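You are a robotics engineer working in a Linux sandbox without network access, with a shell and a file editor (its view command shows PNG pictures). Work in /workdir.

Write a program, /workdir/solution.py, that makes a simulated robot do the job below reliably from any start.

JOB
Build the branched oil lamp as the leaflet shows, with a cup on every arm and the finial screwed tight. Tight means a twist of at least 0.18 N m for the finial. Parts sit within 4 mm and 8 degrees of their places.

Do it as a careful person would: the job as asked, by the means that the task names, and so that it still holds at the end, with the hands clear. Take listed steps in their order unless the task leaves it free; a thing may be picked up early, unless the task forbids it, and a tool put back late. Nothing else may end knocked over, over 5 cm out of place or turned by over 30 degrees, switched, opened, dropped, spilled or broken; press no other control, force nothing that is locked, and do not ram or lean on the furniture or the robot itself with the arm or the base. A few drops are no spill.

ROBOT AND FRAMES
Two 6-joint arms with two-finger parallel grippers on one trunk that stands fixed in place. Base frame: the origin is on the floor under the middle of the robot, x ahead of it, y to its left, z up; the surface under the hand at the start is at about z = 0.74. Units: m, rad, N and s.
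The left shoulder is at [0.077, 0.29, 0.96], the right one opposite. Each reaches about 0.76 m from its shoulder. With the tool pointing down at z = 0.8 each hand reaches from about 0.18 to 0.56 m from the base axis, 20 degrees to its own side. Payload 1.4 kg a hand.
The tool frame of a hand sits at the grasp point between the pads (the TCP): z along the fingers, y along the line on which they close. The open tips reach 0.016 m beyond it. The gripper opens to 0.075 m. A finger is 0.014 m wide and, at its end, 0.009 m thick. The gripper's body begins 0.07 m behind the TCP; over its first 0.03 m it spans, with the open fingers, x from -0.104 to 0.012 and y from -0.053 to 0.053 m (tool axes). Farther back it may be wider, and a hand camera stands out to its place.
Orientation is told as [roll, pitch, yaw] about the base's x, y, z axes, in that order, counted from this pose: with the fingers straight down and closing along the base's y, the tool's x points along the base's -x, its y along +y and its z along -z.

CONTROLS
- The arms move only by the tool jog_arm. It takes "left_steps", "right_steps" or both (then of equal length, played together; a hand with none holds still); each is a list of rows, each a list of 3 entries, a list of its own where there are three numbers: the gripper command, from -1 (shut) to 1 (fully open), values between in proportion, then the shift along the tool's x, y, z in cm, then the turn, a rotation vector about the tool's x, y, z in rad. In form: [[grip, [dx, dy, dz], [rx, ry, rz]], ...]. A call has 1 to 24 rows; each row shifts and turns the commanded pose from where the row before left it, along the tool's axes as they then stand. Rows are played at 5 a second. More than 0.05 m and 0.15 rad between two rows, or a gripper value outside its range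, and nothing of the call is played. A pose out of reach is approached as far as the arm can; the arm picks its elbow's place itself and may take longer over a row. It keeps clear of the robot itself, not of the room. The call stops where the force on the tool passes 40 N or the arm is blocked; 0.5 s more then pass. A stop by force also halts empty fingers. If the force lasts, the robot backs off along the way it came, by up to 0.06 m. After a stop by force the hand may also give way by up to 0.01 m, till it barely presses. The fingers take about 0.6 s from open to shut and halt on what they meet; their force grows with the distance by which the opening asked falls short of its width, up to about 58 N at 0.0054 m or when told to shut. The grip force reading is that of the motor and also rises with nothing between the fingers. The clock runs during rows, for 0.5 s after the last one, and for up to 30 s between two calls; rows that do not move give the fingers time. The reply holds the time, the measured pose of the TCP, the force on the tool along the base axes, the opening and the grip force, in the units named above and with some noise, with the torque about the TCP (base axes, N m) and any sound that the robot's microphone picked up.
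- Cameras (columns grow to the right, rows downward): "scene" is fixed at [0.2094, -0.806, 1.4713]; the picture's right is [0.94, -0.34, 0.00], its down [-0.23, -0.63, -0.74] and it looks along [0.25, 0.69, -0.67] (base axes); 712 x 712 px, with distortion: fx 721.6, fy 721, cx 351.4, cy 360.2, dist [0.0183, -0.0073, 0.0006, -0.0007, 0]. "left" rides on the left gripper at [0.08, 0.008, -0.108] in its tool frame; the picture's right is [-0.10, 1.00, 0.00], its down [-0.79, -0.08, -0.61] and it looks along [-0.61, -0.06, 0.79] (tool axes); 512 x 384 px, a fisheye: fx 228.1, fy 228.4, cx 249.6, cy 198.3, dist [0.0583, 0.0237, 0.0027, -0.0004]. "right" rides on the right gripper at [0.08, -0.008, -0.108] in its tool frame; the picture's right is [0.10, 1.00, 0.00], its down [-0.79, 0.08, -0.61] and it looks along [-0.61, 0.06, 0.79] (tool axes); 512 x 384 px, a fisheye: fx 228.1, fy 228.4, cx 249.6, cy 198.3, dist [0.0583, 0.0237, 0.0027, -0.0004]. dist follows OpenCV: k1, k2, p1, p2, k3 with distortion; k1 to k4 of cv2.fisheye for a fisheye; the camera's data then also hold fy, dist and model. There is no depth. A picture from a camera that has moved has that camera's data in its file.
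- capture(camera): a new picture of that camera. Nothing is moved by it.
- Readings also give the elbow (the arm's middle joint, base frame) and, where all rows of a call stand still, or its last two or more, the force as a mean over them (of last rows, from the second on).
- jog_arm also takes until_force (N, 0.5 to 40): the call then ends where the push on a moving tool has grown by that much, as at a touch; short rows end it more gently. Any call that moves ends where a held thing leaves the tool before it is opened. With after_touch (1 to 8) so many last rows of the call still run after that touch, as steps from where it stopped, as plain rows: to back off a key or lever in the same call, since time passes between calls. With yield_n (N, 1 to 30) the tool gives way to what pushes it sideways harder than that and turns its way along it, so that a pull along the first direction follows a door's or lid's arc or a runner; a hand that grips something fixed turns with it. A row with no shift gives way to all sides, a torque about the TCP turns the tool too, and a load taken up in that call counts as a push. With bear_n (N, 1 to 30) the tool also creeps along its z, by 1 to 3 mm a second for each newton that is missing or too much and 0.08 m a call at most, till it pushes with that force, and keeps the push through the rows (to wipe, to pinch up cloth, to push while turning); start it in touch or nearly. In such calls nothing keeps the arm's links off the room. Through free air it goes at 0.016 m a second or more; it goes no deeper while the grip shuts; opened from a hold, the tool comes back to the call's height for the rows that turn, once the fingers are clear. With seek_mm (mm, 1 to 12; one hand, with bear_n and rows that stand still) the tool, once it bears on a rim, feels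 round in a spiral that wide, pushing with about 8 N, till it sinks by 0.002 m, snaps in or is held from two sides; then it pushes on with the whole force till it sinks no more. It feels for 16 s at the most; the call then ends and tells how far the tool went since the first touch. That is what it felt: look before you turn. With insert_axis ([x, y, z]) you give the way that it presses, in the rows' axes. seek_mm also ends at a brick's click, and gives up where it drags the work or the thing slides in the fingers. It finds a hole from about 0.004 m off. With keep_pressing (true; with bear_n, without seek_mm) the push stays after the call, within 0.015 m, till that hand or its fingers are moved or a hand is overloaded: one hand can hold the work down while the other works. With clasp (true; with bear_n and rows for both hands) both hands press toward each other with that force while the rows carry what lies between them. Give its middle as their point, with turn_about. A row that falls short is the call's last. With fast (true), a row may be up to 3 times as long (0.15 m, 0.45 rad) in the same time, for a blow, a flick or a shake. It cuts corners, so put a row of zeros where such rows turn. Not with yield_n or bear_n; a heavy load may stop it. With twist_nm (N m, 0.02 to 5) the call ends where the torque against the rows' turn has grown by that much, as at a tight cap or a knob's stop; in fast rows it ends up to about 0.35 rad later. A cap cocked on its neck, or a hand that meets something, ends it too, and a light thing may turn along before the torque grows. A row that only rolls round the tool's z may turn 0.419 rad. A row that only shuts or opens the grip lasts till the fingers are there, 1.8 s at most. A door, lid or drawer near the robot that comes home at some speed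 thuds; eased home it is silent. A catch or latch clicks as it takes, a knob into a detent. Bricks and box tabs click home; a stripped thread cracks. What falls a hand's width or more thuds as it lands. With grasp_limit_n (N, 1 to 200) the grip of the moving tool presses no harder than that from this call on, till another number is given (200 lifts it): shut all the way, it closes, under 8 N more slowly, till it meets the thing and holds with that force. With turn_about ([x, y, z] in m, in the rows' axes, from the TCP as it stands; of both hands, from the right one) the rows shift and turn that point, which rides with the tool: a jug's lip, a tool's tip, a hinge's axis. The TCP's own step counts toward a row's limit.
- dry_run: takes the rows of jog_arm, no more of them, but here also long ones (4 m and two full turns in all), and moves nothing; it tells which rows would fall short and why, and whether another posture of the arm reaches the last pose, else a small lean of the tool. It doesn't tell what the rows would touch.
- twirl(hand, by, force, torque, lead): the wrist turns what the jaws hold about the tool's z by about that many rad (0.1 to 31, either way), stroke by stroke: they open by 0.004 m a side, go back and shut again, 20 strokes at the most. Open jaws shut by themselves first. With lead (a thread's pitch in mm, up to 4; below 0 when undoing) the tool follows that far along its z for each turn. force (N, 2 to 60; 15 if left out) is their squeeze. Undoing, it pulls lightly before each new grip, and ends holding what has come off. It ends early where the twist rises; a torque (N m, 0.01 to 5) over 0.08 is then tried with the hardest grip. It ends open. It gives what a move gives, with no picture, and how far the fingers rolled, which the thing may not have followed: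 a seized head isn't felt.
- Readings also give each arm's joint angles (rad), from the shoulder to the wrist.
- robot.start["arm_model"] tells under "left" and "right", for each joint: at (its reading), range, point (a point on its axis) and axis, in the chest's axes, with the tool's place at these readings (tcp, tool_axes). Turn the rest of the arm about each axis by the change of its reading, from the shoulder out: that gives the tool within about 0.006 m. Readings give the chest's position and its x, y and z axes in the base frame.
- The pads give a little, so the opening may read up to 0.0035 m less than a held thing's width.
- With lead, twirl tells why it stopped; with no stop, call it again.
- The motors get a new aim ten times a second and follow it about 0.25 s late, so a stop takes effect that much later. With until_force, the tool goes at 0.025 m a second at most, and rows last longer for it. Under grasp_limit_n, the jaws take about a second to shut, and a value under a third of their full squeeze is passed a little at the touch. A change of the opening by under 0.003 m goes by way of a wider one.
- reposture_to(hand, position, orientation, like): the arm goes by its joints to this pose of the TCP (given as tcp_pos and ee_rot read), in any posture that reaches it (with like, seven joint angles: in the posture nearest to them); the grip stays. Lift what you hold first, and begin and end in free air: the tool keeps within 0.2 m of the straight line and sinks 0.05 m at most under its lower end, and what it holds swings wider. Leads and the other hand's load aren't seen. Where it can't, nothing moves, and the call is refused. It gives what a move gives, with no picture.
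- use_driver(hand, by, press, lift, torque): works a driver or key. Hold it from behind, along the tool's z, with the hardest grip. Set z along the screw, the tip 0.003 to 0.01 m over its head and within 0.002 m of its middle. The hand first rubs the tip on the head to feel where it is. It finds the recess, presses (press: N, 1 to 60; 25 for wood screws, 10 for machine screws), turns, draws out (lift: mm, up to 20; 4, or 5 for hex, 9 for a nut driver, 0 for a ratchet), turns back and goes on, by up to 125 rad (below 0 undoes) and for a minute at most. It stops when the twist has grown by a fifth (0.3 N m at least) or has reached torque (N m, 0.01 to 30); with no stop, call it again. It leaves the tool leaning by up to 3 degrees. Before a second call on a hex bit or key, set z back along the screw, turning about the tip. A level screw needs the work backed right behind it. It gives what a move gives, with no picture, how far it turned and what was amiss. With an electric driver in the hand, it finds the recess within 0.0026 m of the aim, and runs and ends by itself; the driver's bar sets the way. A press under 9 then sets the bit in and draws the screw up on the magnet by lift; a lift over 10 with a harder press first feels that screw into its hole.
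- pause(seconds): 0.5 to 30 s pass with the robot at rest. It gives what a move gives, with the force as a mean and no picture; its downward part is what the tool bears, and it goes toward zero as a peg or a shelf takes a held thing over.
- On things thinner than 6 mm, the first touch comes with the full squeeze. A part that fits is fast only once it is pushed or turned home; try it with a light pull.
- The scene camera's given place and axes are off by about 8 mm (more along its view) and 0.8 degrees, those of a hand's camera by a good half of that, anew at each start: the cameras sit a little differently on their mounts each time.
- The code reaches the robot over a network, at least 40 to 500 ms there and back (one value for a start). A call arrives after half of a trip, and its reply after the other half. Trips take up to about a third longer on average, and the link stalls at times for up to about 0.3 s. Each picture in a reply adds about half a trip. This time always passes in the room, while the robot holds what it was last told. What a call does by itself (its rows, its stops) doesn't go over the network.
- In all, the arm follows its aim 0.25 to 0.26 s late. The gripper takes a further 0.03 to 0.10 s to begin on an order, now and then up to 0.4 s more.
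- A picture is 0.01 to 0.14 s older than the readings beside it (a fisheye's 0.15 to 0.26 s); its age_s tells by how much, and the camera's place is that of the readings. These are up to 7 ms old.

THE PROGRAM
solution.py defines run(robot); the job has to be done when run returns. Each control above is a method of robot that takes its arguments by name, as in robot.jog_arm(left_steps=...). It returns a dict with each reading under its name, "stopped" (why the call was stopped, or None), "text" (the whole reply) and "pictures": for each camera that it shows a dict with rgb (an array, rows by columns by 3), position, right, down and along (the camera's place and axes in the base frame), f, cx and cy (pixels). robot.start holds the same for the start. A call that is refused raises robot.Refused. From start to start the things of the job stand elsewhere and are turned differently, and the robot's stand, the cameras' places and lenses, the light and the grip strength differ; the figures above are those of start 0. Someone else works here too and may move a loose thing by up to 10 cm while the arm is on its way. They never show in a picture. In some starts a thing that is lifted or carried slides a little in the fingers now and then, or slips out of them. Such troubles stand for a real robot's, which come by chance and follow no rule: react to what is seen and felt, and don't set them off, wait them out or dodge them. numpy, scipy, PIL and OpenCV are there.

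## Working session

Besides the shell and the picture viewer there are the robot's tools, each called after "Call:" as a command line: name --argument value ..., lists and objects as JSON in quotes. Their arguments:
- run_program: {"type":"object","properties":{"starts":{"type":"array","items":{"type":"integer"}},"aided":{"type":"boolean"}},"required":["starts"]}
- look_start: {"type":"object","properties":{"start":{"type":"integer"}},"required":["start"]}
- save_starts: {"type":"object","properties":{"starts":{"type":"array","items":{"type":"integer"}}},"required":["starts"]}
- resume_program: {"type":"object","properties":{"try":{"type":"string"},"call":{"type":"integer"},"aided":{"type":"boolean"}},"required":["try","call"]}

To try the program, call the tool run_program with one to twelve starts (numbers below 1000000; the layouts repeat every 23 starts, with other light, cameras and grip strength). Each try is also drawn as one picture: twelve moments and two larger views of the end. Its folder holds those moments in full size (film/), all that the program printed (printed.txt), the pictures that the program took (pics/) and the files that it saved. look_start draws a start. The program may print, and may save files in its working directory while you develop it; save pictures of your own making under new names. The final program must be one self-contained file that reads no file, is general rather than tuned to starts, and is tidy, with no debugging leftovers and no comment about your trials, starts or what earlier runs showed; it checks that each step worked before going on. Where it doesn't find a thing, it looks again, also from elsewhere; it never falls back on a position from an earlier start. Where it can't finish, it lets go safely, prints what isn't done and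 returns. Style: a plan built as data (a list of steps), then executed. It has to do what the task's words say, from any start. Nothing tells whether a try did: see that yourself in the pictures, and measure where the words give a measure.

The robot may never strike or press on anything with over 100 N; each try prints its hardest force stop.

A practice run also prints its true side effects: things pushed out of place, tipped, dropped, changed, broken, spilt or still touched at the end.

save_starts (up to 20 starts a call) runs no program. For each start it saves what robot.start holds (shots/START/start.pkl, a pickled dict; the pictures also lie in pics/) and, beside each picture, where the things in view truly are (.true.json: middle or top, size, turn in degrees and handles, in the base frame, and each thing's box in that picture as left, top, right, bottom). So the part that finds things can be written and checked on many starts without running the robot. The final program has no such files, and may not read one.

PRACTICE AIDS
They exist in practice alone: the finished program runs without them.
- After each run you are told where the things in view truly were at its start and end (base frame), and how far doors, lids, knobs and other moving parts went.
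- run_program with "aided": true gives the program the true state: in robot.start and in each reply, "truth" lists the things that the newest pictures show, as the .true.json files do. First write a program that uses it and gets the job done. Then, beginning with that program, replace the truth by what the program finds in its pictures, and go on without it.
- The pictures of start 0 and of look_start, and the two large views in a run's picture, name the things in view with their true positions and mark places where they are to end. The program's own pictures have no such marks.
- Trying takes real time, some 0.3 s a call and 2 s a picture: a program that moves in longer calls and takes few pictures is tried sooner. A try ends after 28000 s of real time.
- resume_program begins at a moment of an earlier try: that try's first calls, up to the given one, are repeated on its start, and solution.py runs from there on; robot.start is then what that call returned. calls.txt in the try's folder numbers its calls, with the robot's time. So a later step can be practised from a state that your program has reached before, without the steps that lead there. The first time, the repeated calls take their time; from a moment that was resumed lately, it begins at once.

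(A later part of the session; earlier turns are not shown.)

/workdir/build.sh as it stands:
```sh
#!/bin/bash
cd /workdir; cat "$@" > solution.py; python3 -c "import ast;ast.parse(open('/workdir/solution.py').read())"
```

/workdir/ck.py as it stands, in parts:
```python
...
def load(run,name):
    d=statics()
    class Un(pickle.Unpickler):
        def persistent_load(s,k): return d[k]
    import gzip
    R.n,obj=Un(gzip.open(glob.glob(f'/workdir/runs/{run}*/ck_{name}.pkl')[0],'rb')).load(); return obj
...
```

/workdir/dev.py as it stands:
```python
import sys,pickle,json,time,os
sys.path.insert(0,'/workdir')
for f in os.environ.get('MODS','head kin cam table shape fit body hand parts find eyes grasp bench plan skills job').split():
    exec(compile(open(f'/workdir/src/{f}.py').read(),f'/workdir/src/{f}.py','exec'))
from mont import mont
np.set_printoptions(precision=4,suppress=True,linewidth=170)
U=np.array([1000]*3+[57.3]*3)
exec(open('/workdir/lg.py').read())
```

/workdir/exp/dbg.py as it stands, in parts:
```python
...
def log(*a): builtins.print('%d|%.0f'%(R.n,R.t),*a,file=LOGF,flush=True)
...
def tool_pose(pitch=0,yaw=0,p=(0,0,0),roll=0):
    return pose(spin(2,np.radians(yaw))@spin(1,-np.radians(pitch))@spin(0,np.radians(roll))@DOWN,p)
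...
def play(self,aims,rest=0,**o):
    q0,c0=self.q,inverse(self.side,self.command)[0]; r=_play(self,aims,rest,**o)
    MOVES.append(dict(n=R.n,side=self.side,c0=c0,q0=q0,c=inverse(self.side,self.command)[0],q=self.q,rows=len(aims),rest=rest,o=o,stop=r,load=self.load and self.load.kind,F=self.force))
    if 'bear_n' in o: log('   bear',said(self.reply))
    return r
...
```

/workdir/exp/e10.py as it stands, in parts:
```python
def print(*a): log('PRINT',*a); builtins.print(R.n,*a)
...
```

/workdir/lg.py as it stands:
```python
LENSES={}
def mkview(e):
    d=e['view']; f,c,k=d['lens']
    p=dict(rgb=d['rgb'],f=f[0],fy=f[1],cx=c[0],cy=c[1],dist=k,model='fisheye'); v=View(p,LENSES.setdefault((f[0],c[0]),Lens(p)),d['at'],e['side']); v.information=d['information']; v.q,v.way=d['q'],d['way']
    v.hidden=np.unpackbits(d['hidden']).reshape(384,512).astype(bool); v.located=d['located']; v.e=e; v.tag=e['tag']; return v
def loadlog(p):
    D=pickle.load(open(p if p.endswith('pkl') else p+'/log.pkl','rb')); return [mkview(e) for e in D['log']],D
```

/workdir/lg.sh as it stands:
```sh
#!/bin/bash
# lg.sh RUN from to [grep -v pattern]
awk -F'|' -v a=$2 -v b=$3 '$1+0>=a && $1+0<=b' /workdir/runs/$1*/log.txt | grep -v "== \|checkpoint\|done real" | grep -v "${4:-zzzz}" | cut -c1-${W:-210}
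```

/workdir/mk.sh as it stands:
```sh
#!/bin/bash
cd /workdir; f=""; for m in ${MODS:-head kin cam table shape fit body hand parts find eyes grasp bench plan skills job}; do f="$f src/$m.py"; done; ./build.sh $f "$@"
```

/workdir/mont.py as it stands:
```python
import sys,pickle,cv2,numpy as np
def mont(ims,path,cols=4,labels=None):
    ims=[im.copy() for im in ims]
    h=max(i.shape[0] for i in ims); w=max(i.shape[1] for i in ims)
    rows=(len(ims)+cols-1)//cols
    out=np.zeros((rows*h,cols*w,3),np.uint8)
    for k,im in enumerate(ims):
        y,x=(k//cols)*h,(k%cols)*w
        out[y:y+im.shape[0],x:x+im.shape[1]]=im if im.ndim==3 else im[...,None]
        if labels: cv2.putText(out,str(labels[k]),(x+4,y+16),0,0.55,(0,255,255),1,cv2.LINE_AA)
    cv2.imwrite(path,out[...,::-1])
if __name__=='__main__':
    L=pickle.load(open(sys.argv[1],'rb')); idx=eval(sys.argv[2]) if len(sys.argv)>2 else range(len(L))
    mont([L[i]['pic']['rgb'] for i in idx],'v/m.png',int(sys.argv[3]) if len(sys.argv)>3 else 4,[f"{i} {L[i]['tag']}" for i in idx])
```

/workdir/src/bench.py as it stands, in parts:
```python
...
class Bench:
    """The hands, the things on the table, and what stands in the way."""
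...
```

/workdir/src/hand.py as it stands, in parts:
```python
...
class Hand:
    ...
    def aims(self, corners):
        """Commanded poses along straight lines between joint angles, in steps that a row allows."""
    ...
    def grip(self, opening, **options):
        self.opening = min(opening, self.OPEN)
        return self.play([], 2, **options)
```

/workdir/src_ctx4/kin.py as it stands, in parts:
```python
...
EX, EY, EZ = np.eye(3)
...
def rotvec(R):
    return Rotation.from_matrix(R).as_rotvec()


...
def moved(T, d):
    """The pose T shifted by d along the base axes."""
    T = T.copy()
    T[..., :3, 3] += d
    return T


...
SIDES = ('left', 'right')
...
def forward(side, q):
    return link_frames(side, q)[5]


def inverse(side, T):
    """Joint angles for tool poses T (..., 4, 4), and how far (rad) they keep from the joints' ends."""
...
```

View /workdir/runs/019_start26/film.png

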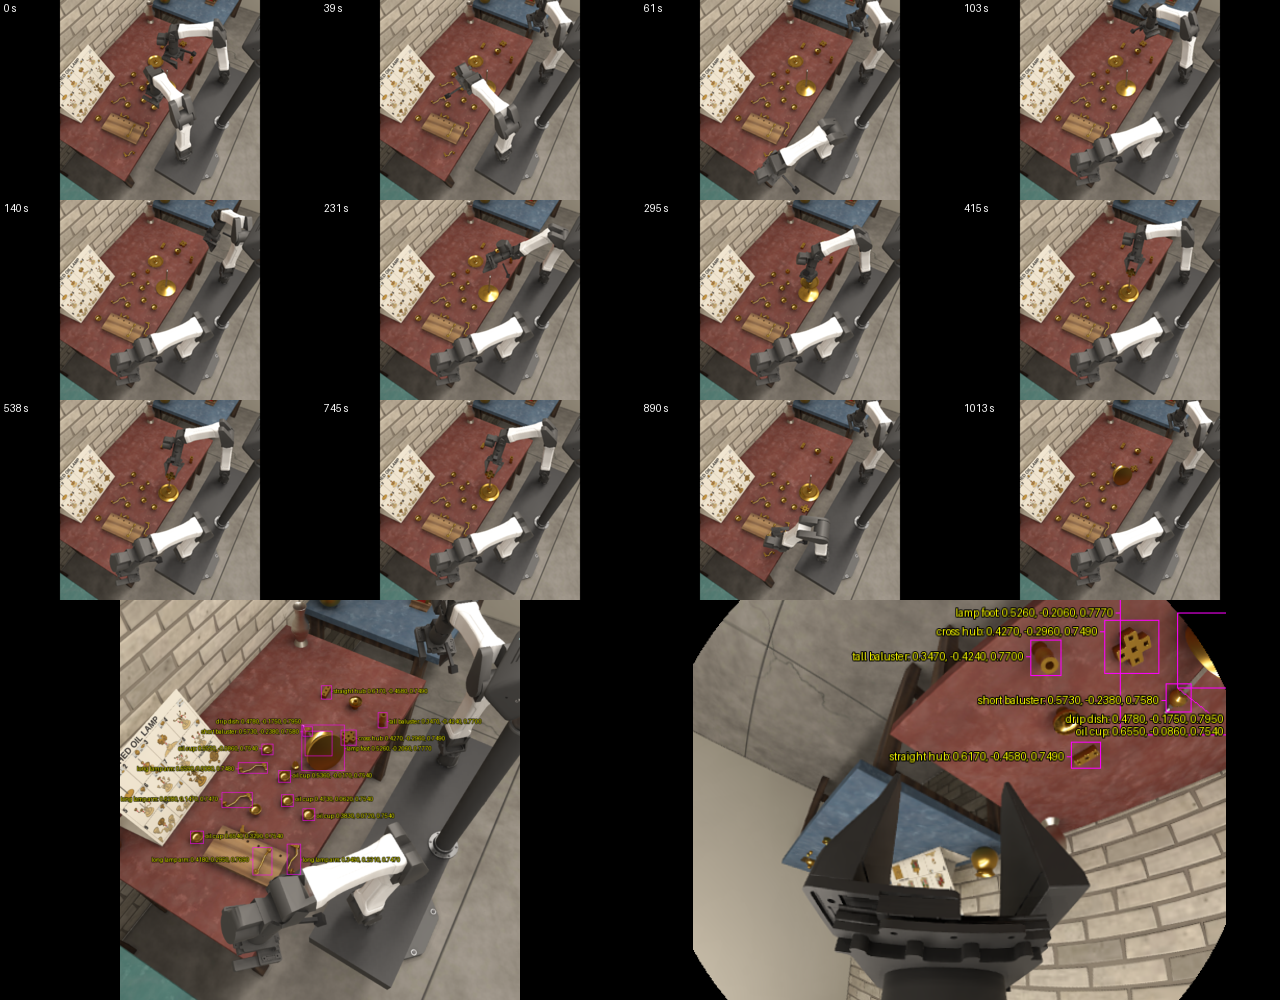

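```bash
cd /workdir && ./lg.sh 019_start26 234 320 "bear\|plan_" | cut -c1-170 | head -70; echo; ./lg.sh 019_start24 395 420 "bear\|plan_"| cut -c1-170
```

```text
234|726    glide [-0.1  0.7  6. ] F [-2.  0. -3.] w 57.9
235|727    glide [0.8 0.6 1.4] F [8. 2. 1.] w 57.9
237|747    STOP jog_arm stopped in row 6 (right hand): the force on the tool changed by as muc
237|747    glide [ 3.9  2.6 27. ] F [ 4. -1.  4.] w 57.9
238|748    glide [ -5.3  -5.7 -12.2] F [ 0.  0. -4.] w 57.9
238|748 PRINT mount cross hub 1 of 1: the cross hub does not go on the rod
238|748  > seat right cross hub pivot -0.00 drop 0.000 tilt 21
240|753   fit cross hub [ 0.   0.2  0.4 -0.6  0.1  0. ] l=0.44 s=0.78/131 loc [1]
240|753   fit cross hub [-0.   0.   0.  -0.2  0.1 -0. ] l=0.44 s=0.79/131 | rod [0. 0. 0. 0. 0. 0.] l=0.00 s=0.00/0 loc [1]
240|753   off [  8.52  -6.15  13.25  -2.18 -10.83   0.74]
243|765    settle [-0.1 -0.6 -1.5] [-0.6 -0.9 -0.1] [ 0.3 -0.1 -0.2]
244|765   fit cross hub [-0.   0.2  0.2 -0.1 -0.1 -0.4] l=0.47 s=0.79/131 | rod [0. 0. 0. 0. 0. 0.] l=0.00 s=0.00/0 loc [1]
244|765   off [ 0.52  1.04  3.95  0.12 -0.35 -0.6 ]
246|772    settle [-1.  -0.5  0.2] [ 0.2  0.1 -0.3]
247|772   fit cross hub [ 0.1 -0.1 -0.4  0.2 -0.  -0.3] l=0.47 s=0.80/127 | rod [0. 0. 0. 0. 0. 0.] l=0.00 s=0.00/0 loc [1]
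247|772   off [-0.09  0.16  2.54 -0.19  0.13 -0.3 ]
248|777    glide [0.1 3.  7.5] F [0. 0. 0.] w 57.9
249|778    glide [0.1 1.  1.2] F [-3. -1. -3.] w 57.9
251|801    glide [-3.6  9.5 -1.1] F [0. 6. 8.] w 57.9
252|802    STOP jog_arm stopped in row 3 (right hand): the force on the tool changed by as muc
252|802    glide [ -3.4   9.2 106.6] F [-1. -0.  0.] w 58.1
252|802   end [-10.58  -2.23 105.94   1.08   3.29   1.16]
254|805    glide [ 0.2 -1.1 -1.6] F [ 0.  1. -2.] w 64.9
255|805   fit cross hub [-0.1  0.2 -0.1  0.  -0.  -1.4] l=0.02 s=0.19/161 loc [1]
264|834   fit cross hub [ 0.2  0.1 -0.2 -0.1  0.2  0.5] l=0.03 s=0.10/196,0.22/219,0.17/188 loc [1, 1, 1]
264|834 PRINT mount cross hub 1 of 1: the cross hub does not sit on the rod
264|834  search 0 found [] missing {'cross hub': 1}
264|834  search 0 found [] missing {'cross hub': 1}
271|857  search 3 found [] missing {'cross hub': 1}
271|857  search 3 found [] missing {'cross hub': 1}
281|890  search 3 found [('cross hub', [318.0, 32.0, 749.0], 0.66)] missing {}
281|890    true off [('foot', array([  0.3,   8.2, -96.9]))]
281|890  > pick right cross hub[318.  32. 749.] grasp pinch [ 0.  0. 10.] z [-0.2   0.   -0.98] d 9.6
285|906   fit cross hub [ 0.  -0.1 -0.   0.  -0.  -0. ] l=0.89 s=0.85/218 loc [1]
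286|910    settle [-0.1 -0.8 -1.2]
287|910   fit cross hub [ 0.   0.1 -0.   0.  -0.   0. ] l=0.90 s=0.88/218 loc [0]
289|918    settle [ 0.  -0.  -1.3] [ 0.3 -0.3 -0.5]
290|920   width 57.6 of 58.2
291|922    glide [-2.8 -3.9 -5.5] F [ 1.  1. -4.] w 57.6
292|922   fit cross hub [ 0.1 -0.3 -0.1 -0.1 -0.  -0.1] l=0.69 s=0.88/178 loc [1]
292|922  > seat right cross hub pivot -0.84 drop 0.000 tilt 10
295|933   fit cross hub [ 0. -0.  0.  0. -0. -0.] l=0.72 s=0.83/178 loc [1]
295|933   fit cross hub [ 0.1 -0.1  0.   0.  -0.1 -0. ] l=0.72 s=0.83/178 | rod [-2.3  0.3  0.  -0.  -0.  -0.6] l=0.22 s=0.92/116 loc [1]
295|933   off [ 1.62 -3.41 20.7  -0.88 -0.43  0.49]
298|945    settle [-0.7 -0.6  0.5] [-0.6 -0.6  1. ] [ 0.3  0.6 -0.4]
299|945   fit cross hub [ 0.1 -0.  -0.  -0.3 -0.  -0.1] l=0.72 s=0.84/178 | rod [-0.2 -0.3  0.   0.  -0.  -0.7] l=0.41 s=0.91/98 loc [1]
299|945   off [-0.19  1.1   3.54 -0.23 -0.49  0.45]
300|949    settle [-0.5 -0.8  0. ]
301|949   fit cross hub [-0.1 -0.1  0.1 -0.2  0.2  0.1] l=0.70 s=0.86/178 | rod [ 0.4 -0.2 -0.   0.   0.  -0.8] l=0.34 s=0.94/97 loc [1]
301|949   off [ 0.77 -1.13  3.09 -0.29 -0.27  1.04]
302|953    settle [0.3 0.7 0.6]
303|953   fit cross hub [-0.1  0.1 -0.1  0.3  0.2  0.2] l=0.64 s=0.85/178 | rod [ 0.4 -0.2 -0.   0.   0.  -0.9] l=0.35 s=0.94/99 loc [1]
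303|953   off [-0.67  0.21  3.34 -0.25  0.31  1.  ]
304|958    glide [-0.6 -0.2  7.2] F [-2. -2.  0.] w 57.6
305|958    glide [-0.6 -0.9 -1.2] F [-2. -2. -4.] w 57.6
307|981    glide [-0.1  1.7 23.5] F [-3. -2. 21.] w 57.6
308|982    glide [ -2.3   1.5 -27.8] F [-2. -2. -3.] w 57.6
308|982 PRINT mount cross hub 1 of 1: the cross hub does not go on the rod
310|989  > put_down right
313|998   fit cross hub [-0.   0.   0.1  0.1  0.   0.1] l=0.83 s=0.79/177 loc [1]
314|1002    settle [-1.2 -0.6  0. ]
315|1003    glide [-1.2 -0.1  1.4] F [-2.  0.  0.] w 57.6
317|1006    glide [ 4.7 -0.2  5. ] F [ 3. -0. -2.] w 65.6
318|1006   fit cross hub [-0.  0. -0. -0. -0.  0.] l=0.92 s=0.90/218 loc [1]
320|1013 PRINT undone ['mount cross hub 1 of 1'] 18
320|1013 end real 798 wait 719 cpu 81

396|1283    settle [ 0.4 -1.3  0.3] [ 1.  -0.7  0.7] [-0.1  0.3  0.1]
397|1285   width 57.8 of 58.2
398|1286    glide [ 2.6 -2.  -6.3] F [-0.  0. -4.] w 57.8
399|1286   fit cross hub [-0.   0.1 -0.7  0.4  0.1 -0.2] l=0.84 s=0.81/121 loc [1]
399|1286  > seat right cross hub pivot -0.00 drop 0.023 tilt 29
402|1296   fit cross hub [-0.1 -0.   0.   0.4  0.5  0.1] l=0.52 s=0.75/140 loc [1]
402|1296   fit cross hub [-0.   0.   0.1  0.1  0.3 -0. ] l=0.52 s=0.75/140 | rod [0. 0. 0. 0. 0. 0.] l=0.00 s=0.00/0 loc [1]
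402|1296   off [-2.96  1.71 15.55  2.16 -2.57  1.17]
404|1304    settle [-0.7 -0.8  0.4] [-0.3  0.1 -0.8]
405|1304   fit cross hub [-0.1 -0.2 -0.2 -0.9  0.1  0.2] l=0.45 s=0.76/140 | rod [0. 0. 0. 0. 0. 0.] l=0.00 s=0.00/0 loc [1]
405|1304   off [-0.72  0.08  2.77  0.52  0.9   0.02]
406|1309    glide [-0.3  1.6  5.9] F [ 0.  0. -0.] w 57.3
407|1310    glide [-0.9  0.8 -0.1] F [-5. -2. -7.] w 57.3
409|1333    glide [-2.9 11.4 19.4] F [-4. -1. 15.] w 57.3
410|1335    glide [ -3.5  -7.6 -26.4] F [-5. -1. -3.] w 57.3
410|1335 PRINT mount cross hub 1 of 1: the cross hub does not go on the rod
410|1335  > put_down right
413|1344   fit cross hub [ 0.1  0.1  0.5 -0.1  0.1  0. ] l=0.90 s=0.86/122 loc [1]
414|1349    settle [ 1.1  1.  -0.4]
415|1350    glide [1.8 0.4 6.6] F [-2.  2.  2.] w 57.3
417|1354    glide [3.2 0.1 6.3] F [ 1.  1. -0.] w 65.7
418|1354   fit cross hub [ 0.1  0.1  0.1 -0.  -0.  -1.1] l=0.80 s=0.75/145 loc [1]
420|1362 PRINT undone ['mount cross hub 1 of 1'] 18
420|1362 end real 958 wait 854 cpu 105
```

```bash
cd /workdir && ./lg.sh 019_start24 112 204 "bear\|plan_\|settle" | cut -c1-190 | head -60; grep -h "true off" runs/019*/log.txt
```

```text
112|333   fit long arm [ 0.   0.  -0.  -0.1 -0.1 -0.1] l=0.84 s=0.76/199 loc [1]
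114|340    glide [1.2 0.1 3.2] F [-2. -1.  2.] w 18.0
116|342    glide [-0.5 -0.2  1.9] F [-2. -0. -0.] w 25.7
117|342   fit long arm [-0.   0.1 -0.  -0.5 -0.5 -0.2] l=0.86 s=0.80/236 loc [1]
117|342  > slide left grasp pinch [ 0.  0. 65.] z [ 0.    0.9  -0.44] d 2.4
121|355   fit foot [ 0.  -0.1 -0.  -0.   0.  -0.1] l=0.20 s=0.38/262 loc [1]
122|357    glide [ 1.9 -0.5  3.1] F [ 0. -0. -2.] w 24.5
122|357 PRINT place the foot: the foot is not where it was
142|426  search 4 found [('foot', [436.0, -139.0, 752.0], 0.61), ('rod', [436.0, -139.0, 860.0], 0.0)] missing {}
142|426  search 4 found [] missing {}
142|426    true off [('foot', array([  0.4,   0.2, -96.9]))]
142|426  > slide right grasp pinch [  0.   0. 110.] z [-0.46  0.   -0.89] d 2.3
147|445   fit foot [-0.1  0.   0.  -0.  -0.  -0. ] l=0.46 s=0.89/117 loc [1]
147|445   fit foot [ 0.4 -0.2  0.   0.   0.   0.3] l=0.45 s=0.84/116 | rod [ 0.6 -0.4  0.   0.1  0.1  0.3] l=-0.25 s=0.57/225 loc [1]
149|450   fit foot [-0.1  0.   0.  -0.  -0.  -0. ] l=0.44 s=0.81/108 loc [1]
149|450   fit foot [-0.1 -0.   0.   0.  -0.   0.5] l=0.44 s=0.81/108 | rod [-0.1 -0.1  0.   0.  -0.   0.5] l=-0.34 s=0.52/188 loc [1]
151|456   width 7.9 of 8.0
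152|459   slid [ 70.99 -13.62  13.61] [11.8 -1.5 -0.4]
153|464   slid [36.88 -5.51 21.38] [12.7 -5.6  1.2]
154|465    glide [ 7.2 -2.1  0.2] F [-1.  1. -3.] w 8.0
156|469    STOP jog_arm stopped in row 4 (right hand): the held thing left the tool; the comma
156|469    glide [ 15.1  -7.5 -11.5] F [-1. -2.  2.] w 14.8
164|489 PRINT place the foot: the foot has not come to its place
164|489  > slide right grasp pinch [ 0.  0. 50.] z [-0.79  0.   -0.62] d 3.6
168|504   fit foot [ 0.1 -0.1  0.1  0.  -0.   0. ] l=0.54 s=0.74/110 loc [1]
168|504   fit foot [-0.3 -0.1  0.1  0.  -0.   1.3] l=0.51 s=0.80/108 | rod [-0.4 -0.1  0.1  0.   0.   1.3] l=0.14 s=0.59/155 loc [1]
170|509   fit foot [ 0.2 -0.2 -0.2 -0.   0.   1. ] l=0.44 s=0.81/99 loc [1]
170|509   fit foot [-0.8  0.5 -0.  -0.  -0.  -4.5] l=0.43 s=0.77/99 | rod [-1.   0.5 -0.  -0.  -0.  -4.5] l=0.01 s=0.62/147 loc [1]
172|515   width 8.5 of 8.0
173|518   slid [39.38 -9.11  3.27] [ 8.3 -0.1 -1.7]
174|521   slid [-7.43 -1.23  2.71] [10.4 -2.4 -1.9]
175|522    glide [ 3.1 -2.  -2.4] F [-0.  2.  1.] w 7.9
177|525    glide [ 1.1 -0.1  1.5] F [ 1.  0. -1.] w 14.6
184|544    true off [('foot', array([  4.1,  -2.6, -97.1]))]
184|544  > pick right dish[ 623. -322.  751.] grasp pinch [ 0.  0. 16.] z [-0.04 -0.42 -0.91] d 10.3
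188|555   fit dish [ 0. -0. -0.  0. -0.  0.] l=0.87 s=0.94/366 loc [1]
191|564   fit dish [ 0. -0. -0.  0. -0.  0.] l=0.94 s=0.95/359 loc [1]
195|578   width 23.0 of 24.0
196|580    glide [-4.  -0.1 -7.4] F [-0.  0. -2.] w 23.0
197|580   fit dish [ 0.   0.3 -0.   0.   0.   0.1] l=0.96 s=0.96/278 loc [1]
197|580  > seat right dish pivot -0.59 drop 0.000 tilt 25
200|589   fit dish [-0. -0.  0. -0.  0. -0.] l=0.85 s=0.91/278 loc [1]
200|589   fit dish [ 0.1  0.1 -0.   0.1  0.  -0. ] l=0.85 s=0.92/279 | rod [-0.3 -0.  -0.  -0.  -0.   0.6] l=0.10 s=0.28/227 loc [1]
201|591    glide [ 0.5 -1.1  2. ] F [5. 4. 1.] w 23.0
201|591 PRINT mount dish 1 of 1: the rod is not where it was
61|172    true off [('foot', array([  0.8,  -0.1, -97. ]))]
142|426    true off [('foot', array([  0.4,   0.2, -96.9]))]
184|544    true off [('foot', array([  4.1,  -2.6, -97.1]))]
222|656    true off [('foot', array([  0.1,   0.2, -96.9]))]
242|714    true off [('foot', array([  0.4,   1.8, -96.9])), ('dish', array([ 1.3,  1.8, -0.3]))]
270|788    true off [('foot', array([  0.2,   2.2, -96.9])), ('short baluster', array([ 0.5,  1.7, -0.2]))]
388|1258    true off [('foot', array([  0.2,   1.2, -96.9]))]
62|162    true off [('foot', array([  1.4,  -0.5, -97. ]))]
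83|238    true off [('foot', array([  0.8,  -0.9, -96.9]))]
111|310    true off [('foot', array([  0.3,  -0.4, -96.9])), ('dish', array([ 0.1, -1.3,  1. ]))]
140|384    true off [('foot', array([  0. ,   1. , -96.9])), ('short baluster', array([-0.7,  2.6, -0. ]))]
281|890    true off [('foot', array([  0.3,   8.2, -96.9]))]
```

```bash
cd /workdir && cat exp/base0.py | head -60; python3 - <<'E'
import pickle
L=pickle.load(open('/workdir/runs/005_start0/log.pkl','rb')); print(len(L)); print({k:(v if k!='pic' else '') for k,v in L[10].items()})
E
```

```text
import pickle, time
LOG=[]
def reading(r, side):
    return pose(Rotation.from_euler('xyz', r[side + '_ee_rot']).as_matrix() @ DOWN, r[side + '_tcp_pos'])
CAM={'left':twist(np.array([0.0799,0.0078,-0.1072,-0.497,-0.5477,1.6012])),'right':twist(np.array([0.0797,-0.008,-0.1079,-0.5338,-0.4838,1.415]))}
def tool(pitch=0,yaw=0,p=(0,0,0),roll=0):
    return pose(spin(2,np.radians(yaw))@spin(1,-np.radians(pitch))@spin(0,np.radians(roll))@DOWN,p)
class H:
    def __init__(s,robot,side):
        s.robot,s.side,s.grip=robot,side,1.0; s.take(robot.start); s.cmd=s.T.copy()
    def take(s,r):
        s.r=r; s.T=reading(r,s.side); s.q=np.delete(r[s.side+'_joint angles'],2); s.width=r[s.side+'_width']; s.F=np.array(r[s.side+'_contact_force'])
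    def play(s,poses,hold=0,**kw):
        rows=[];C=s.cmd; cs=[]
        for P in poses:
            d=untwist(inv(C)@P); rows.append([s.grip,list(100*d[:3]),list(d[3:])]); C=P; cs.append(P)
        for i in range(hold): rows.append([s.grip,[0,0,0],[0,0,0]]); cs.append(C)
        for i in range(0,len(rows),24):
            r=s.robot.jog_arm(**{s.side+'_steps':rows[i:i+24]},**kw); s.take(r); s.cmd=cs[min(i+23,len(cs)-1)]
            if r['stopped']:
                print('stopped',r['stopped']); s.cmd=s.T.copy(); break
        return r
    def line(s,T,step=0.04,**kw):
        d,a=gap(s.cmd,T); n=int(max(d/step,a/0.13))+1
        return s.play([between(s.cmd,T,(i+1)/n) for i in range(n)],**kw)
    def joint(s,T,**kw):
        q0,_=inverse(s.side,s.cmd); q1,room=inverse(s.side,T)
        if room<0: print('UNREACHABLE',room,q1); return None
        n=1
        while True:
            P=forward(s.side,q0+np.linspace(0,1,n+1)[:,None]*(q1-q0))
            if all(gap(P[i],P[i+1])[0]<0.045 and gap(P[i],P[i+1])[1]<0.14 for i in range(n)): break
            n+=1
        return s.play(list(P[1:]),**kw)
    def fix(s,T,n=1):
        for i in range(n): s.play([T@inv(s.T)@s.cmd])
    def over(s,T,z=0.9):
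        if inverse(s.side,T)[1]<0: print('UNREACHABLE',T[:3,3],inverse(s.side,T)); return False
        if s.cmd[2,3]<z-0.005: s.joint(moved(s.cmd,(0,0,z-s.cmd[2,3])))
        if T[2,3]<z-0.005: s.joint(moved(T,(0,0,z-T[2,3])))
        s.joint(T); return True
    def setgrip(s,g,**kw):
        s.grip=g; return s.play([s.cmd],hold=1,**kw)
    def snap(s,tag='',cam=None):
        r=s.robot.capture(camera=cam or s.side); p=r['pictures'][cam or s.side]
        LOG.append(dict(tag=tag,side=s.side,cam=cam or s.side,pic=p,T=s.T.copy(),cmd=s.cmd.copy(),q=s.q.copy(),width=s.width,F=s.F,truth=r.get('truth'),r={k:v for k,v in s.r.items() if k not in('pictures','truth')}))
        return r
def save():
    pickle.dump(LOG,open('log.pkl','wb'))
def from_cam(side,pitch,yaw,c,roll=0):
    T=tool(pitch,yaw,roll=roll); T[:3,3]=np.array(c)-T[:3,:3]@CAM[side][:3,3]; return T
122
{'tag': 'small', 'side': 'left', 'cam': 'left', 'pic': '', 'T': array([[ 0.52323706, -0.70220876,  0.48283106,  0.3482    ],
       [-0.60237915, -0.70553469, -0.37330975,  0.445     ],
       [ 0.60279543, -0.09551786, -0.79215781,  0.8972    ],
       [ 0.        ,  0.        ,  0.        ,  1.        ]]), 'cmd': array([[ 0.52014304, -0.69991992,  0.48945206,  0.34616072],
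       [-0.60407998, -0.70660937, -0.36849773,  0.44504032],
       [ 0.60377032, -0.10399666, -0.79034556,  0.89849175],
       [ 0.        ,  0.        ,  0.        ,  1.        ]]), 'q': array([-0.902,  0.255,  2.14 ,  0.737,  0.915,  1.429]), 'width': 0.0752, 'F': array([0. , 1.3, 0.4]), 'truth': [{'name': 'lamp foot', 'centre': [0.49, -0.04, 0.849], 'size': [0.146, 0.146, 0.218], 'yaw': -90.0, 'tilt': 0, 'foot_top_z': [0.74, 0.958]}, {'name': 'drip dish', 'centre': [0.699, -0.294, 0.751], 'size': [0.123, 0.12, 0.022], 'yaw': 126.0, 'tilt': 0, 'foot_top_z': [0.74, 0.762]}, {'name': 'short baluster', 'centre': [0.441, -0.484, 0.755], 'size': [0.036, 0.036, 0.03], 'yaw': -53.0, 'tilt': 0, 'foot_top_z': [0.74, 0.77]}, {'name': 'cross hub', 'centre': [0.481, -0.2, 0.749], 'size': [0.058, 0.058, 0.018], 'yaw': -50.0, 'tilt': 0, 'foot_top_z': [0.74, 0.758]}, {'name': 'long lamp arm', 'centre': [0.521, 0.146, 0.747], 'size': [0.1, 0.019, 0.049], 'yaw': -10.0, 'tilt': 81, 'foot_top_z': [0.734, 0.76]}, {'name': 'oil cup', 'centre': [0.377, -0.016, 0.754], 'size': [0.041, 0.041, 0.028], 'yaw': -92.0, 'tilt': 0, 'foot_top_z': [0.74, 0.768]}, {'name': 'long lamp arm', 'centre': [0.684, 0.34, 0.747], 'size': [0.1, 0.019, 0.049], 'yaw': 108.0, 'tilt': 81, 'foot_top_z': [0.734, 0.76]}, {'name': 'oil cup', 'centre': [0.461, 0.231, 0.754], 'size': [0.041, 0.041, 0.028], 'yaw': -161.0, 'tilt': 0, 'foot_top_z': [0.74, 0.768]}, {'name': 'long lamp arm', 'centre': [0.677, 0.215, 0.748], 'size': [0.1, 0.019, 0.049], 'yaw': 133.0, 'tilt': 90, 'foot_top_z': [0.736, 0.759]}, {'name': 'oil cup', 'centre': [0.642, -0.082, 0.754], 'size': [0.041, 0.041, 0.028], 'yaw': -145.0, 'tilt': 0, 'foot_top_z': [0.74, 0.768]}, {'name': 'long lamp arm', 'centre': [0.336, 0.092, 0.747], 'size': [0.1, 0.019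, 0.049], 'yaw': -26.0, 'tilt': 81, 'foot_top_z': [0.734, 0.76]}, {'name': 'oil cup', 'centre': [0.668, 0.058, 0.754], 'size': [0.041, 0.041, 0.028], 'yaw': -154.0, 'tilt': 0, 'foot_top_z': [0.74, 0.768]}, {'name': 'tall baluster', 'centre': [0.416, -0.326, 0.77], 'size': [0.027, 0.027, 0.06], 'yaw': 58.0, 'tilt': 0, 'foot_top_z': [0.74, 0.8]}, {'name': 'straight hub', 'centre': [0.362, -0.164, 0.749], 'size': [0.058, 0.022, 0.018], 'yaw': -88.0, 'tilt': 0, 'foot_top_z': [0.74, 0.758]}, {'name': 'short lamp arm', 'centre': [0.542, 0.384, 0.766], 'size': [0.064, 0.019, 0.049], 'yaw': -89.0, 'tilt': 9, 'foot_top_z': [0.739, 0.793]}, {'name': 'oil cup', 'centre': [0.668, 0.141, 0.754], 'size': [0.041, 0.041, 0.028], 'yaw': 155.0, 'tilt': 0, 'foot_top_z': [0.74, 0.768]}], 'r': {'stopped': None, 'text': "t: 43.6\nleft_tcp_pos: [0.3482, 0.445, 0.8972]\nleft_ee_rot: [-0.12, 0.647, 2.286]\nleft_contact_force: [0.0, 1.3, 0.4]\nleft_mean force: [1.88, 2.41, -0.73]\nleft_torque: [0.03, -0.02, 0.01]\nleft_width: 0.0752\nleft_finger_force: 0.0\nleft_joint angles: [-0.902, 0.255, 0.0, 2.14, 0.737, 0.915, 1.429]\nleft_elbow: [0.1143, 0.3685, 1.2168]\nright_tcp_pos: [0.3093, -0.1235, 0.9635]\nright_ee_rot: [0.005, 0.005, 0.0]\nright_contact_force: [-0.1, 0.3, 0.7]\nright_mean force: [0.15, -0.18, 0.01]\nright_torque: [-0.03, 0.05, -0.04]\nright_width: 0.0749\nright_finger_force: 0.0\nright_joint angles: [0.538, 0.271, 0.0, 1.583, 1.29, 1.564, 0.538]\nright_elbow: [0.1401, -0.2548, 1.2154]\nleft joints allow a turn about the tool's z of: [3.665, -0.524]\nchest position: [-0.0, 0.0, 0.96]\nchest axes: [[1.0, 0.0, 0.0], [0.0, 1.0, 0.0], [0.0, 0.0, 1.0]]", 't': 43.6, 'left_tcp_pos': [0.3482, 0.445, 0.8972], 'left_ee_rot': [-0.12, 0.647, 2.286], 'left_contact_force': [0.0, 1.3, 0.4], 'left_mean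 force': [1.88, 2.41, -0.73], 'left_torque': [0.03, -0.02, 0.01], 'left_width': 0.0752, 'left_finger_force': 0.0, 'left_joint angles': [-0.902, 0.255, 0.0, 2.14, 0.737, 0.915, 1.429], 'left_elbow': [0.1143, 0.3685, 1.2168], 'right_tcp_pos': [0.3093, -0.1235, 0.9635], 'right_ee_rot': [0.005, 0.005, 0.0], 'right_contact_force': [-0.1, 0.3, 0.7], 'right_mean force': [0.15, -0.18, 0.01], 'right_torque': [-0.03, 0.05, -0.04], 'right_width': 0.0749, 'right_finger_force': 0.0, 'right_joint angles': [0.538, 0.271, 0.0, 1.583, 1.29, 1.564, 0.538], 'right_elbow': [0.1401, -0.2548, 1.2154], "left joints allow a turn about the tool's z of": [3.665, -0.524], 'chest position': [-0.0, 0.0, 0.96], 'chest axes': [[1.0, 0.0, 0.0], [0.0, 1.0, 0.0], [0.0, 0.0, 1.0]]}}
```

```bash
cd /workdir && cat > t21.py <<'E'
exec(open('/workdir/dev.py').read())
def jac(side,q):
    T=forward(side,q); J=[]
    for j in range(6):
        U_=forward(side,q+1e-6*np.eye(6)[j]); J.append(np.r_[U_[:3,3]-T[:3,3],rotvec(U_[:3,:3]@T[:3,:3].T)]*1e6)
    return np.array(J).T
for run in ('005_start0','005_start5','005_start16'):
    L=pickle.load(open(f'/workdir/runs/{run}/log.pkl','rb'))
    for side in SIDES:
        D,Tq,Tm=[],[],[]
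        for e in L:
            if e['side']!=side: continue
            r=e['r']; q=inverse(side,e['T'])[0]; c=inverse(side,e['cmd'])[0]
            if np.abs(c-q).max()>0.05: continue
            J=jac(side,q); D.append(c-q); Tq.append(J.T@np.r_[r[side+'_contact_force'],r[side+'_torque']])
        D,Tq=np.array(D),np.array(Tq)
        print(run,side,len(D),'K',np.array([np.polyfit(D[:,j],Tq[:,j],1)[0] for j in range(6)]).round(1),'corr',np.array([np.corrcoef(D[:,j],Tq[:,j])[0,1] for j in range(6)]).round(2),'sd tau',Tq.std(0).round(2),'sd d',np.degrees(D.std(0)).round(2),'mean',np.degrees(D.mean(0)).round(2))
E
python3 t21.py
```

```text
005_start0 left 39 K [-15.3   4.7 -52.   14.  -10.1  -0.6] corr [-0.14  0.1  -0.4   0.14 -0.43 -0.03] sd tau [0.43 0.3  0.82 0.59 0.14 0.08] sd d [0.23 0.37 0.36 0.35 0.33 0.25] mean [-0.06 -0.3   0.43 -0.27 -0.05 -0.01]
005_start0 right 61 K [ -8.3  10.7 -34.5  29.8  -5.5  -6.6] corr [-0.07  0.24 -0.37  0.38 -0.28 -0.37] sd tau [0.3  0.3  0.68 0.53 0.11 0.09] sd d [0.14 0.39 0.42 0.39 0.31 0.29] mean [-0.1   0.   -0.11  0.06 -0.07 -0.12]
005_start5 left 5 K [-53.3  30.7 -81.1 -32.6 -14.    0.9] corr [-0.96  0.72 -0.5  -0.87 -0.98  0.13] sd tau [0.89 0.18 0.79 0.6  0.18 0.04] sd d [0.92 0.24 0.28 0.91 0.71 0.36] mean [ 0.5   0.13 -0.11 -0.52 -0.33  0.23]Traceback (most recent call last):
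  File "/workdir/t21.py", line 17, in <module>
    print(run,side,len(D),'K',np.array([np.polyfit(D[:,j],Tq[:,j],1)[0] for j in range(6)]).round(1),'corr',np.array([np.corrcoef(D[:,j],Tq[:,j])[0,1] for j in range(6)]).round(2),'sd tau',Tq.std(0).round(2),'sd d',np.degrees(D.std(0)).round(2),'mean',np.degrees(D.mean(0)).round(2))
                                                   ~^^^^^
IndexError: too many indices for array: array is 1-dimensional, but 2 were indexed
```

```bash
cd /workdir && cat > exp/e12.py <<'E'
def main(robot):
    bench=Bench(robot); h=bench.hands[1]; rng=np.random.default_rng(0); D=[]
    h.grip(0.0)
    def go(T,shake=True,rest=4):
        q=inverse(h.side,T)[0]
        h.play(h.aims([q,q]+(list(q+np.outer(h.SHAKE,h.FRICTION)) if shake else [])),rest)
    def rec(tag): r=h.reply; D.append(dict(tag=tag,c=inverse(h.side,h.command)[0],q=h.q,F=h.force,F1=np.array(r['right_contact_force']),M=np.array(r['right_torque']),stop=r['stopped']))
    go(tool_pose(0,0,(0.31,-0.3,0.96)))
    for k,(pitch,yaw,roll,x) in enumerate(((0,0,0,0.42),(25,-20,0,0.44),(10,30,25,0.42),(10,-30,-25,0.42),(0,0,0,0.33))):
        T=tool_pose(pitch,yaw,(x,-0.29,0.756),roll)
        go(moved(T,0.08*EZ)); go(moved(T,0.02*EZ)); rec((k,'free'))
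        for j in range(9):
            go(moved(T,np.r_[rng.uniform(-0.008,0.008,2),-rng.uniform(0.008,0.03)])); rec((k,j))
        go(moved(T,0.08*EZ)); rec((k,'free'))
    pickle.dump(D,open('D.pkl','wb'))
E
./mk.sh exp/dbg.py exp/e12.py
```

```text
(no output)
```

Call:
run_program --starts '[26]' --aided true

```text
start 26: the program ran to its end; ended at 306 s after 67 calls; force stops 0; side effects: none; picture: runs/020_start26/film.png
truly, at the start (base frame, m): lamp foot middle [0.395, -0.114, 0.849], turned 152.0 degrees; drip dish middle [0.586, -0.287, 0.751], turned 76.0 degrees; short baluster middle [0.583, -0.167, 0.755], turned 65.0 degrees; cross hub middle [0.485, -0.563, 0.749], turned 38.0 degrees; long lamp arm middle [0.349, 0.231, 0.747], turned 101.0 degrees; oil cup middle [0.536, -0.017, 0.754], turned -11.0 degrees; long lamp arm middle [0.418, 0.295, 0.769], turned 96.0 degrees; oil cup middle [0.383, 0.072, 0.754], turned 163.0 degrees; long lamp arm middle [0.628, 0.147, 0.747], turned 64.0 degrees; oil cup middle [0.655, -0.086, 0.754], turned 14.0 degrees; long lamp arm middle [0.659, 0.008, 0.748], turned 55.0 degrees; oil cup middle [0.473, 0.062, 0.754], turned -150.0 degrees; tall baluster middle [0.347, -0.424, 0.77], turned -124.0 degrees; straight hub middle [0.617, -0.458, 0.749], turned 96.0 degrees; short lamp arm middle [0.353, 0.414, 0.747], turned -115.0 degrees; oil cup middle [0.654, 0.329, 0.754], turned 111.0 degrees
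truly, at the end (base frame, m): lamp foot middle [0.395, -0.114, 0.849], turned 152.0 degrees; drip dish middle [0.586, -0.287, 0.751], turned 76.0 degrees; cross hub middle [0.485, -0.563, 0.749], turned 38.0 degrees; long lamp arm middle [0.349, 0.231, 0.747], turned 101.0 degrees; oil cup middle [0.536, -0.017, 0.754], turned -11.0 degrees; long lamp arm middle [0.418, 0.295, 0.769], turned 96.0 degrees; oil cup middle [0.383, 0.072, 0.754], turned 163.0 degrees; long lamp arm middle [0.628, 0.147, 0.747], turned 64.0 degrees; oil cup middle [0.655, -0.086, 0.754], turned 14.0 degrees; long lamp arm middle [0.659, 0.008, 0.748], turned 55.0 degrees; oil cup middle [0.473, 0.062, 0.754], turned -150.0 degrees; tall baluster middle [0.347, -0.424, 0.77], turned -124.0 degrees; straight hub middle [0.617, -0.458, 0.749], turned 96.0 degrees; short lamp arm middle [0.353, 0.414, 0.747], turned -115.0 degrees; oil cup middle [0.654, 0.329, 0.754], turned 111.0 degrees; short lamp arm middle [0.522, 0.221, 0.747], turned -152.0 degrees
```

```bash
cd /workdir && cat > t21.py <<'E'
exec(open('/workdir/dev.py').read())
def jac(side,q):
    T=forward(side,q); J=[]
    for j in range(6):
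        U_=forward(side,q+1e-6*np.eye(6)[j]); J.append(np.r_[U_[:3,3]-T[:3,3],rotvec(U_[:3,:3]@T[:3,:3].T)]*1e6)
    return np.array(J).T
D=pickle.load(open('runs/020_start26/D.pkl','rb')); d=[];t=[];t2=[]
for e in D:
    J=jac('right',e['q']); d.append(e['c']-e['q']); t.append(J.T@np.r_[e['F'],e['M']]); t2.append(J[:3].T@e['F']+J[3:].T@np.cross(forward('right',e['q'])[:3,2]*0.016,e['F']))
    if e['tag'][0] in (0,2): print(e['tag'],((forward('right',e['c'])-forward('right',e['q']))[:3,3]*1e3).round(1),e['F'].round(1),e['M'],np.degrees(d[-1]).round(2),t2[-1].round(2))
d,t,t2=map(np.array,(d,t,t2))
for T in (t,t2):
    print('K',np.array([1/np.polyfit(T[:,j],d[:,j],1)[0] for j in range(6)]).round(1),np.array([np.polyfit(d[:,j],T[:,j],1)[0] for j in range(6)]).round(1),'corr',np.array([np.corrcoef(d[:,j],T[:,j])[0,1] for j in range(6)]).round(2))
E
python3 t21.py
```

```text
(0, 'free') [0.9 0.4 0. ] [-0.6 -0.   0.2] [0.01 0.   0.  ] [ 0.06 -0.08  0.09 -0.29  0.01  0.06] [-0.01  0.03  0.18  0.15  0.01 -0.  ]
(0, 0) [-1.3 -1.5 -7.1] [0.1 0.1 3.4] [0.01 0.07 0.01] [-0.14  0.72  0.63 -1.36  0.17 -0.14] [ 0.04 -1.18 -0.57  0.12 -0.02  0.  ]
(0, 1) [-11.1   4.2 -24.3] [-2.6 -1.  13. ] [ 0.03  0.01 -0.01] [ 0.23  3.03  1.65 -2.93 -0.97  0.46] [-0.32 -3.86 -0.99  1.16  0.18 -0.05]
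(0, 2) [ -2.    3.1 -17.1] [-2.3 -0.9  8.6] [0.   0.04 0.  ] [ 0.09  2.09  0.88 -2.88 -0.81  0.27] [-0.29 -2.44 -0.39  0.97  0.15 -0.04]
(0, 3) [-2.8  3.8 -6.5] [ 1.5 -0.8  2.8] [-0.01  0.1   0.05] [ 0.19  0.79  0.41 -0.71 -0.82  0.31] [-0.32 -1.3  -1.04 -0.25  0.16 -0.04]
(0, 4) [ -4.8  -4.2 -20.8] [ 0.5  0.7 10. ] [0.01 0.09 0.01] [-0.22  2.43  1.31 -3.22  0.91 -0.1 ] [ 0.25 -3.61 -1.8   0.3  -0.15  0.04]
(0, 5) [-14.3   4.2 -17.5] [-0.6 -1.1  8.3] [-0.04  0.04  0.03] [ 0.26  2.28  1.24 -0.75 -1.02  0.15] [-0.41 -2.76 -1.12  0.43  0.22 -0.06]
(0, 6) [-11.8  -0.5  -7.4] [2.3 0.2 4. ] [ 0.    0.05 -0.01] [-0.06  0.85  0.97  0.48 -0.05 -0.06] [ 0.06 -1.91 -1.62 -0.46 -0.03  0.01]
(0, 7) [-15.2   2.2 -19.3] [-1.5 -0.5 10.3] [ 0.01 -0.01  0.04] [ 0.18  2.4   1.56 -1.17 -0.48  0.18] [-0.16 -3.26 -1.09  0.72  0.08 -0.02]
(0, 8) [ -8.3  -0.4 -26.1] [ 1.   0.2 12.7] [ 0.    0.11 -0.03] [-0.05  3.22  1.54 -3.56 -0.02  0.07] [ 0.05 -4.69 -2.49  0.23 -0.04  0.01]
(0, 'free') [ 0.2 -0.1  0.3] [ 1.2  0.3 -0.3] [0.01 0.03 0.01] [-0.01 -0.2   0.21 -0.24  0.01 -0.01] [ 0.09 -0.08 -0.39 -0.33 -0.05  0.01]
(2, 'free') [0.5 0.6 1.8] [ 0.6 -0.1 -0.1] [ 0.    0.03 -0.01] [ 0.06 -0.39  0.18 -0.09 -0.11 -0.03] [-0.05 -0.08 -0.23 -0.16  0.01 -0.02]
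(2, 0) [ -4.8  -1.9 -16.1] [-1.  -0.2  7.6] [-0.05  0.05  0.  ] [ 0.21  1.74  0.97 -2.11  1.2  -0.7 ] [-0.07 -2.35 -0.68  0.72 -0.36  0.16]
(2, 1) [ 0.6 -1.3 -8.2] [-0.4 -0.3  3.9] [-0.03  0.03 -0.01] [ 0.15  0.74  0.49 -1.67  0.67 -0.55] [-0.1  -1.23 -0.37  0.37 -0.15  0.07]
(2, 2) [-5.3 -1.3 -9.4] [ 2.6 -0.4  4.3] [-0.03  0.05  0.02] [ 0.13  0.82  1.01 -1.13  0.89 -0.45] [-0.18 -2.03 -1.64 -0.37 -0.24  0.01]
(2, 3) [ -3.4  -0.4 -20.4] [ 2.9 -1.9  9.4] [-0.04  0.17  0.02] [ 0.42  2.19  1.12 -3.13  1.05 -0.9 ] [-0.73 -3.87 -2.49 -0.11 -0.29  0.05]
(2, 4) [ -8.3   7.6 -14.7] [-0.4 -2.2  8.2] [-0.05  0.09 -0.01] [ 0.77  1.79  1.25 -1.64 -0.73 -0.19] [-0.8  -2.74 -1.11  0.52 -0.03  0.08]
(2, 5) [-10.3   4.1 -25.7] [-1.  -1.7 12.7] [-0.07  0.11  0.02] [ 0.78  2.97  1.75 -3.25  0.55 -0.69] [-0.61 -4.15 -1.49  0.96 -0.39  0.19]
(2, 6) [ -5.3   7.8 -17.1] [-2.  -2.5  8.8] [-0.01  0.04  0.01] [ 0.87  1.94  1.33 -2.67 -0.7  -0.29] [-0.88 -2.58 -0.53  0.99  0.03  0.12]
(2, 7) [ -5.7   3.5 -26.6] [ 1.7 -3.2 12.5] [-0.05  0.2  -0.01] [ 0.74  3.03  1.53 -4.05  0.45 -0.84] [-1.2  -4.7  -2.53  0.31 -0.18  0.09]
(2, 8) [  1.8   1.5 -21.7] [ 3.2 -2.3  9.2] [-0.12  0.22 -0.02] [ 0.56  2.2   1.12 -4.38  0.5  -0.97] [-0.88 -3.91 -2.59 -0.18 -0.2   0.03]
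(2, 'free') [0.1 0.9 1.8] [-3.1  0.2 -0.2] [-0.01 -0.02  0.01] [ 0.1  -0.39  0.17 -0.07 -0.06  0.15] [0.12 0.51 1.1  0.74 0.06 0.07]
K [ -91.5  -81.9 -128.7  -21.1  -10.8  -13.7] [-72.2 -79.5 -88.2  -5.8 -10.  -11.8] corr [-0.89 -0.99 -0.83 -0.52 -0.96 -0.92]
K [ -90.1  -88.3 -152.1  -67.   -13.6  -10.1] [-70.  -84.8 -96.2  -2.2 -12.1  -6.7] corr [-0.88 -0.98 -0.8  -0.18 -0.95 -0.81]
```

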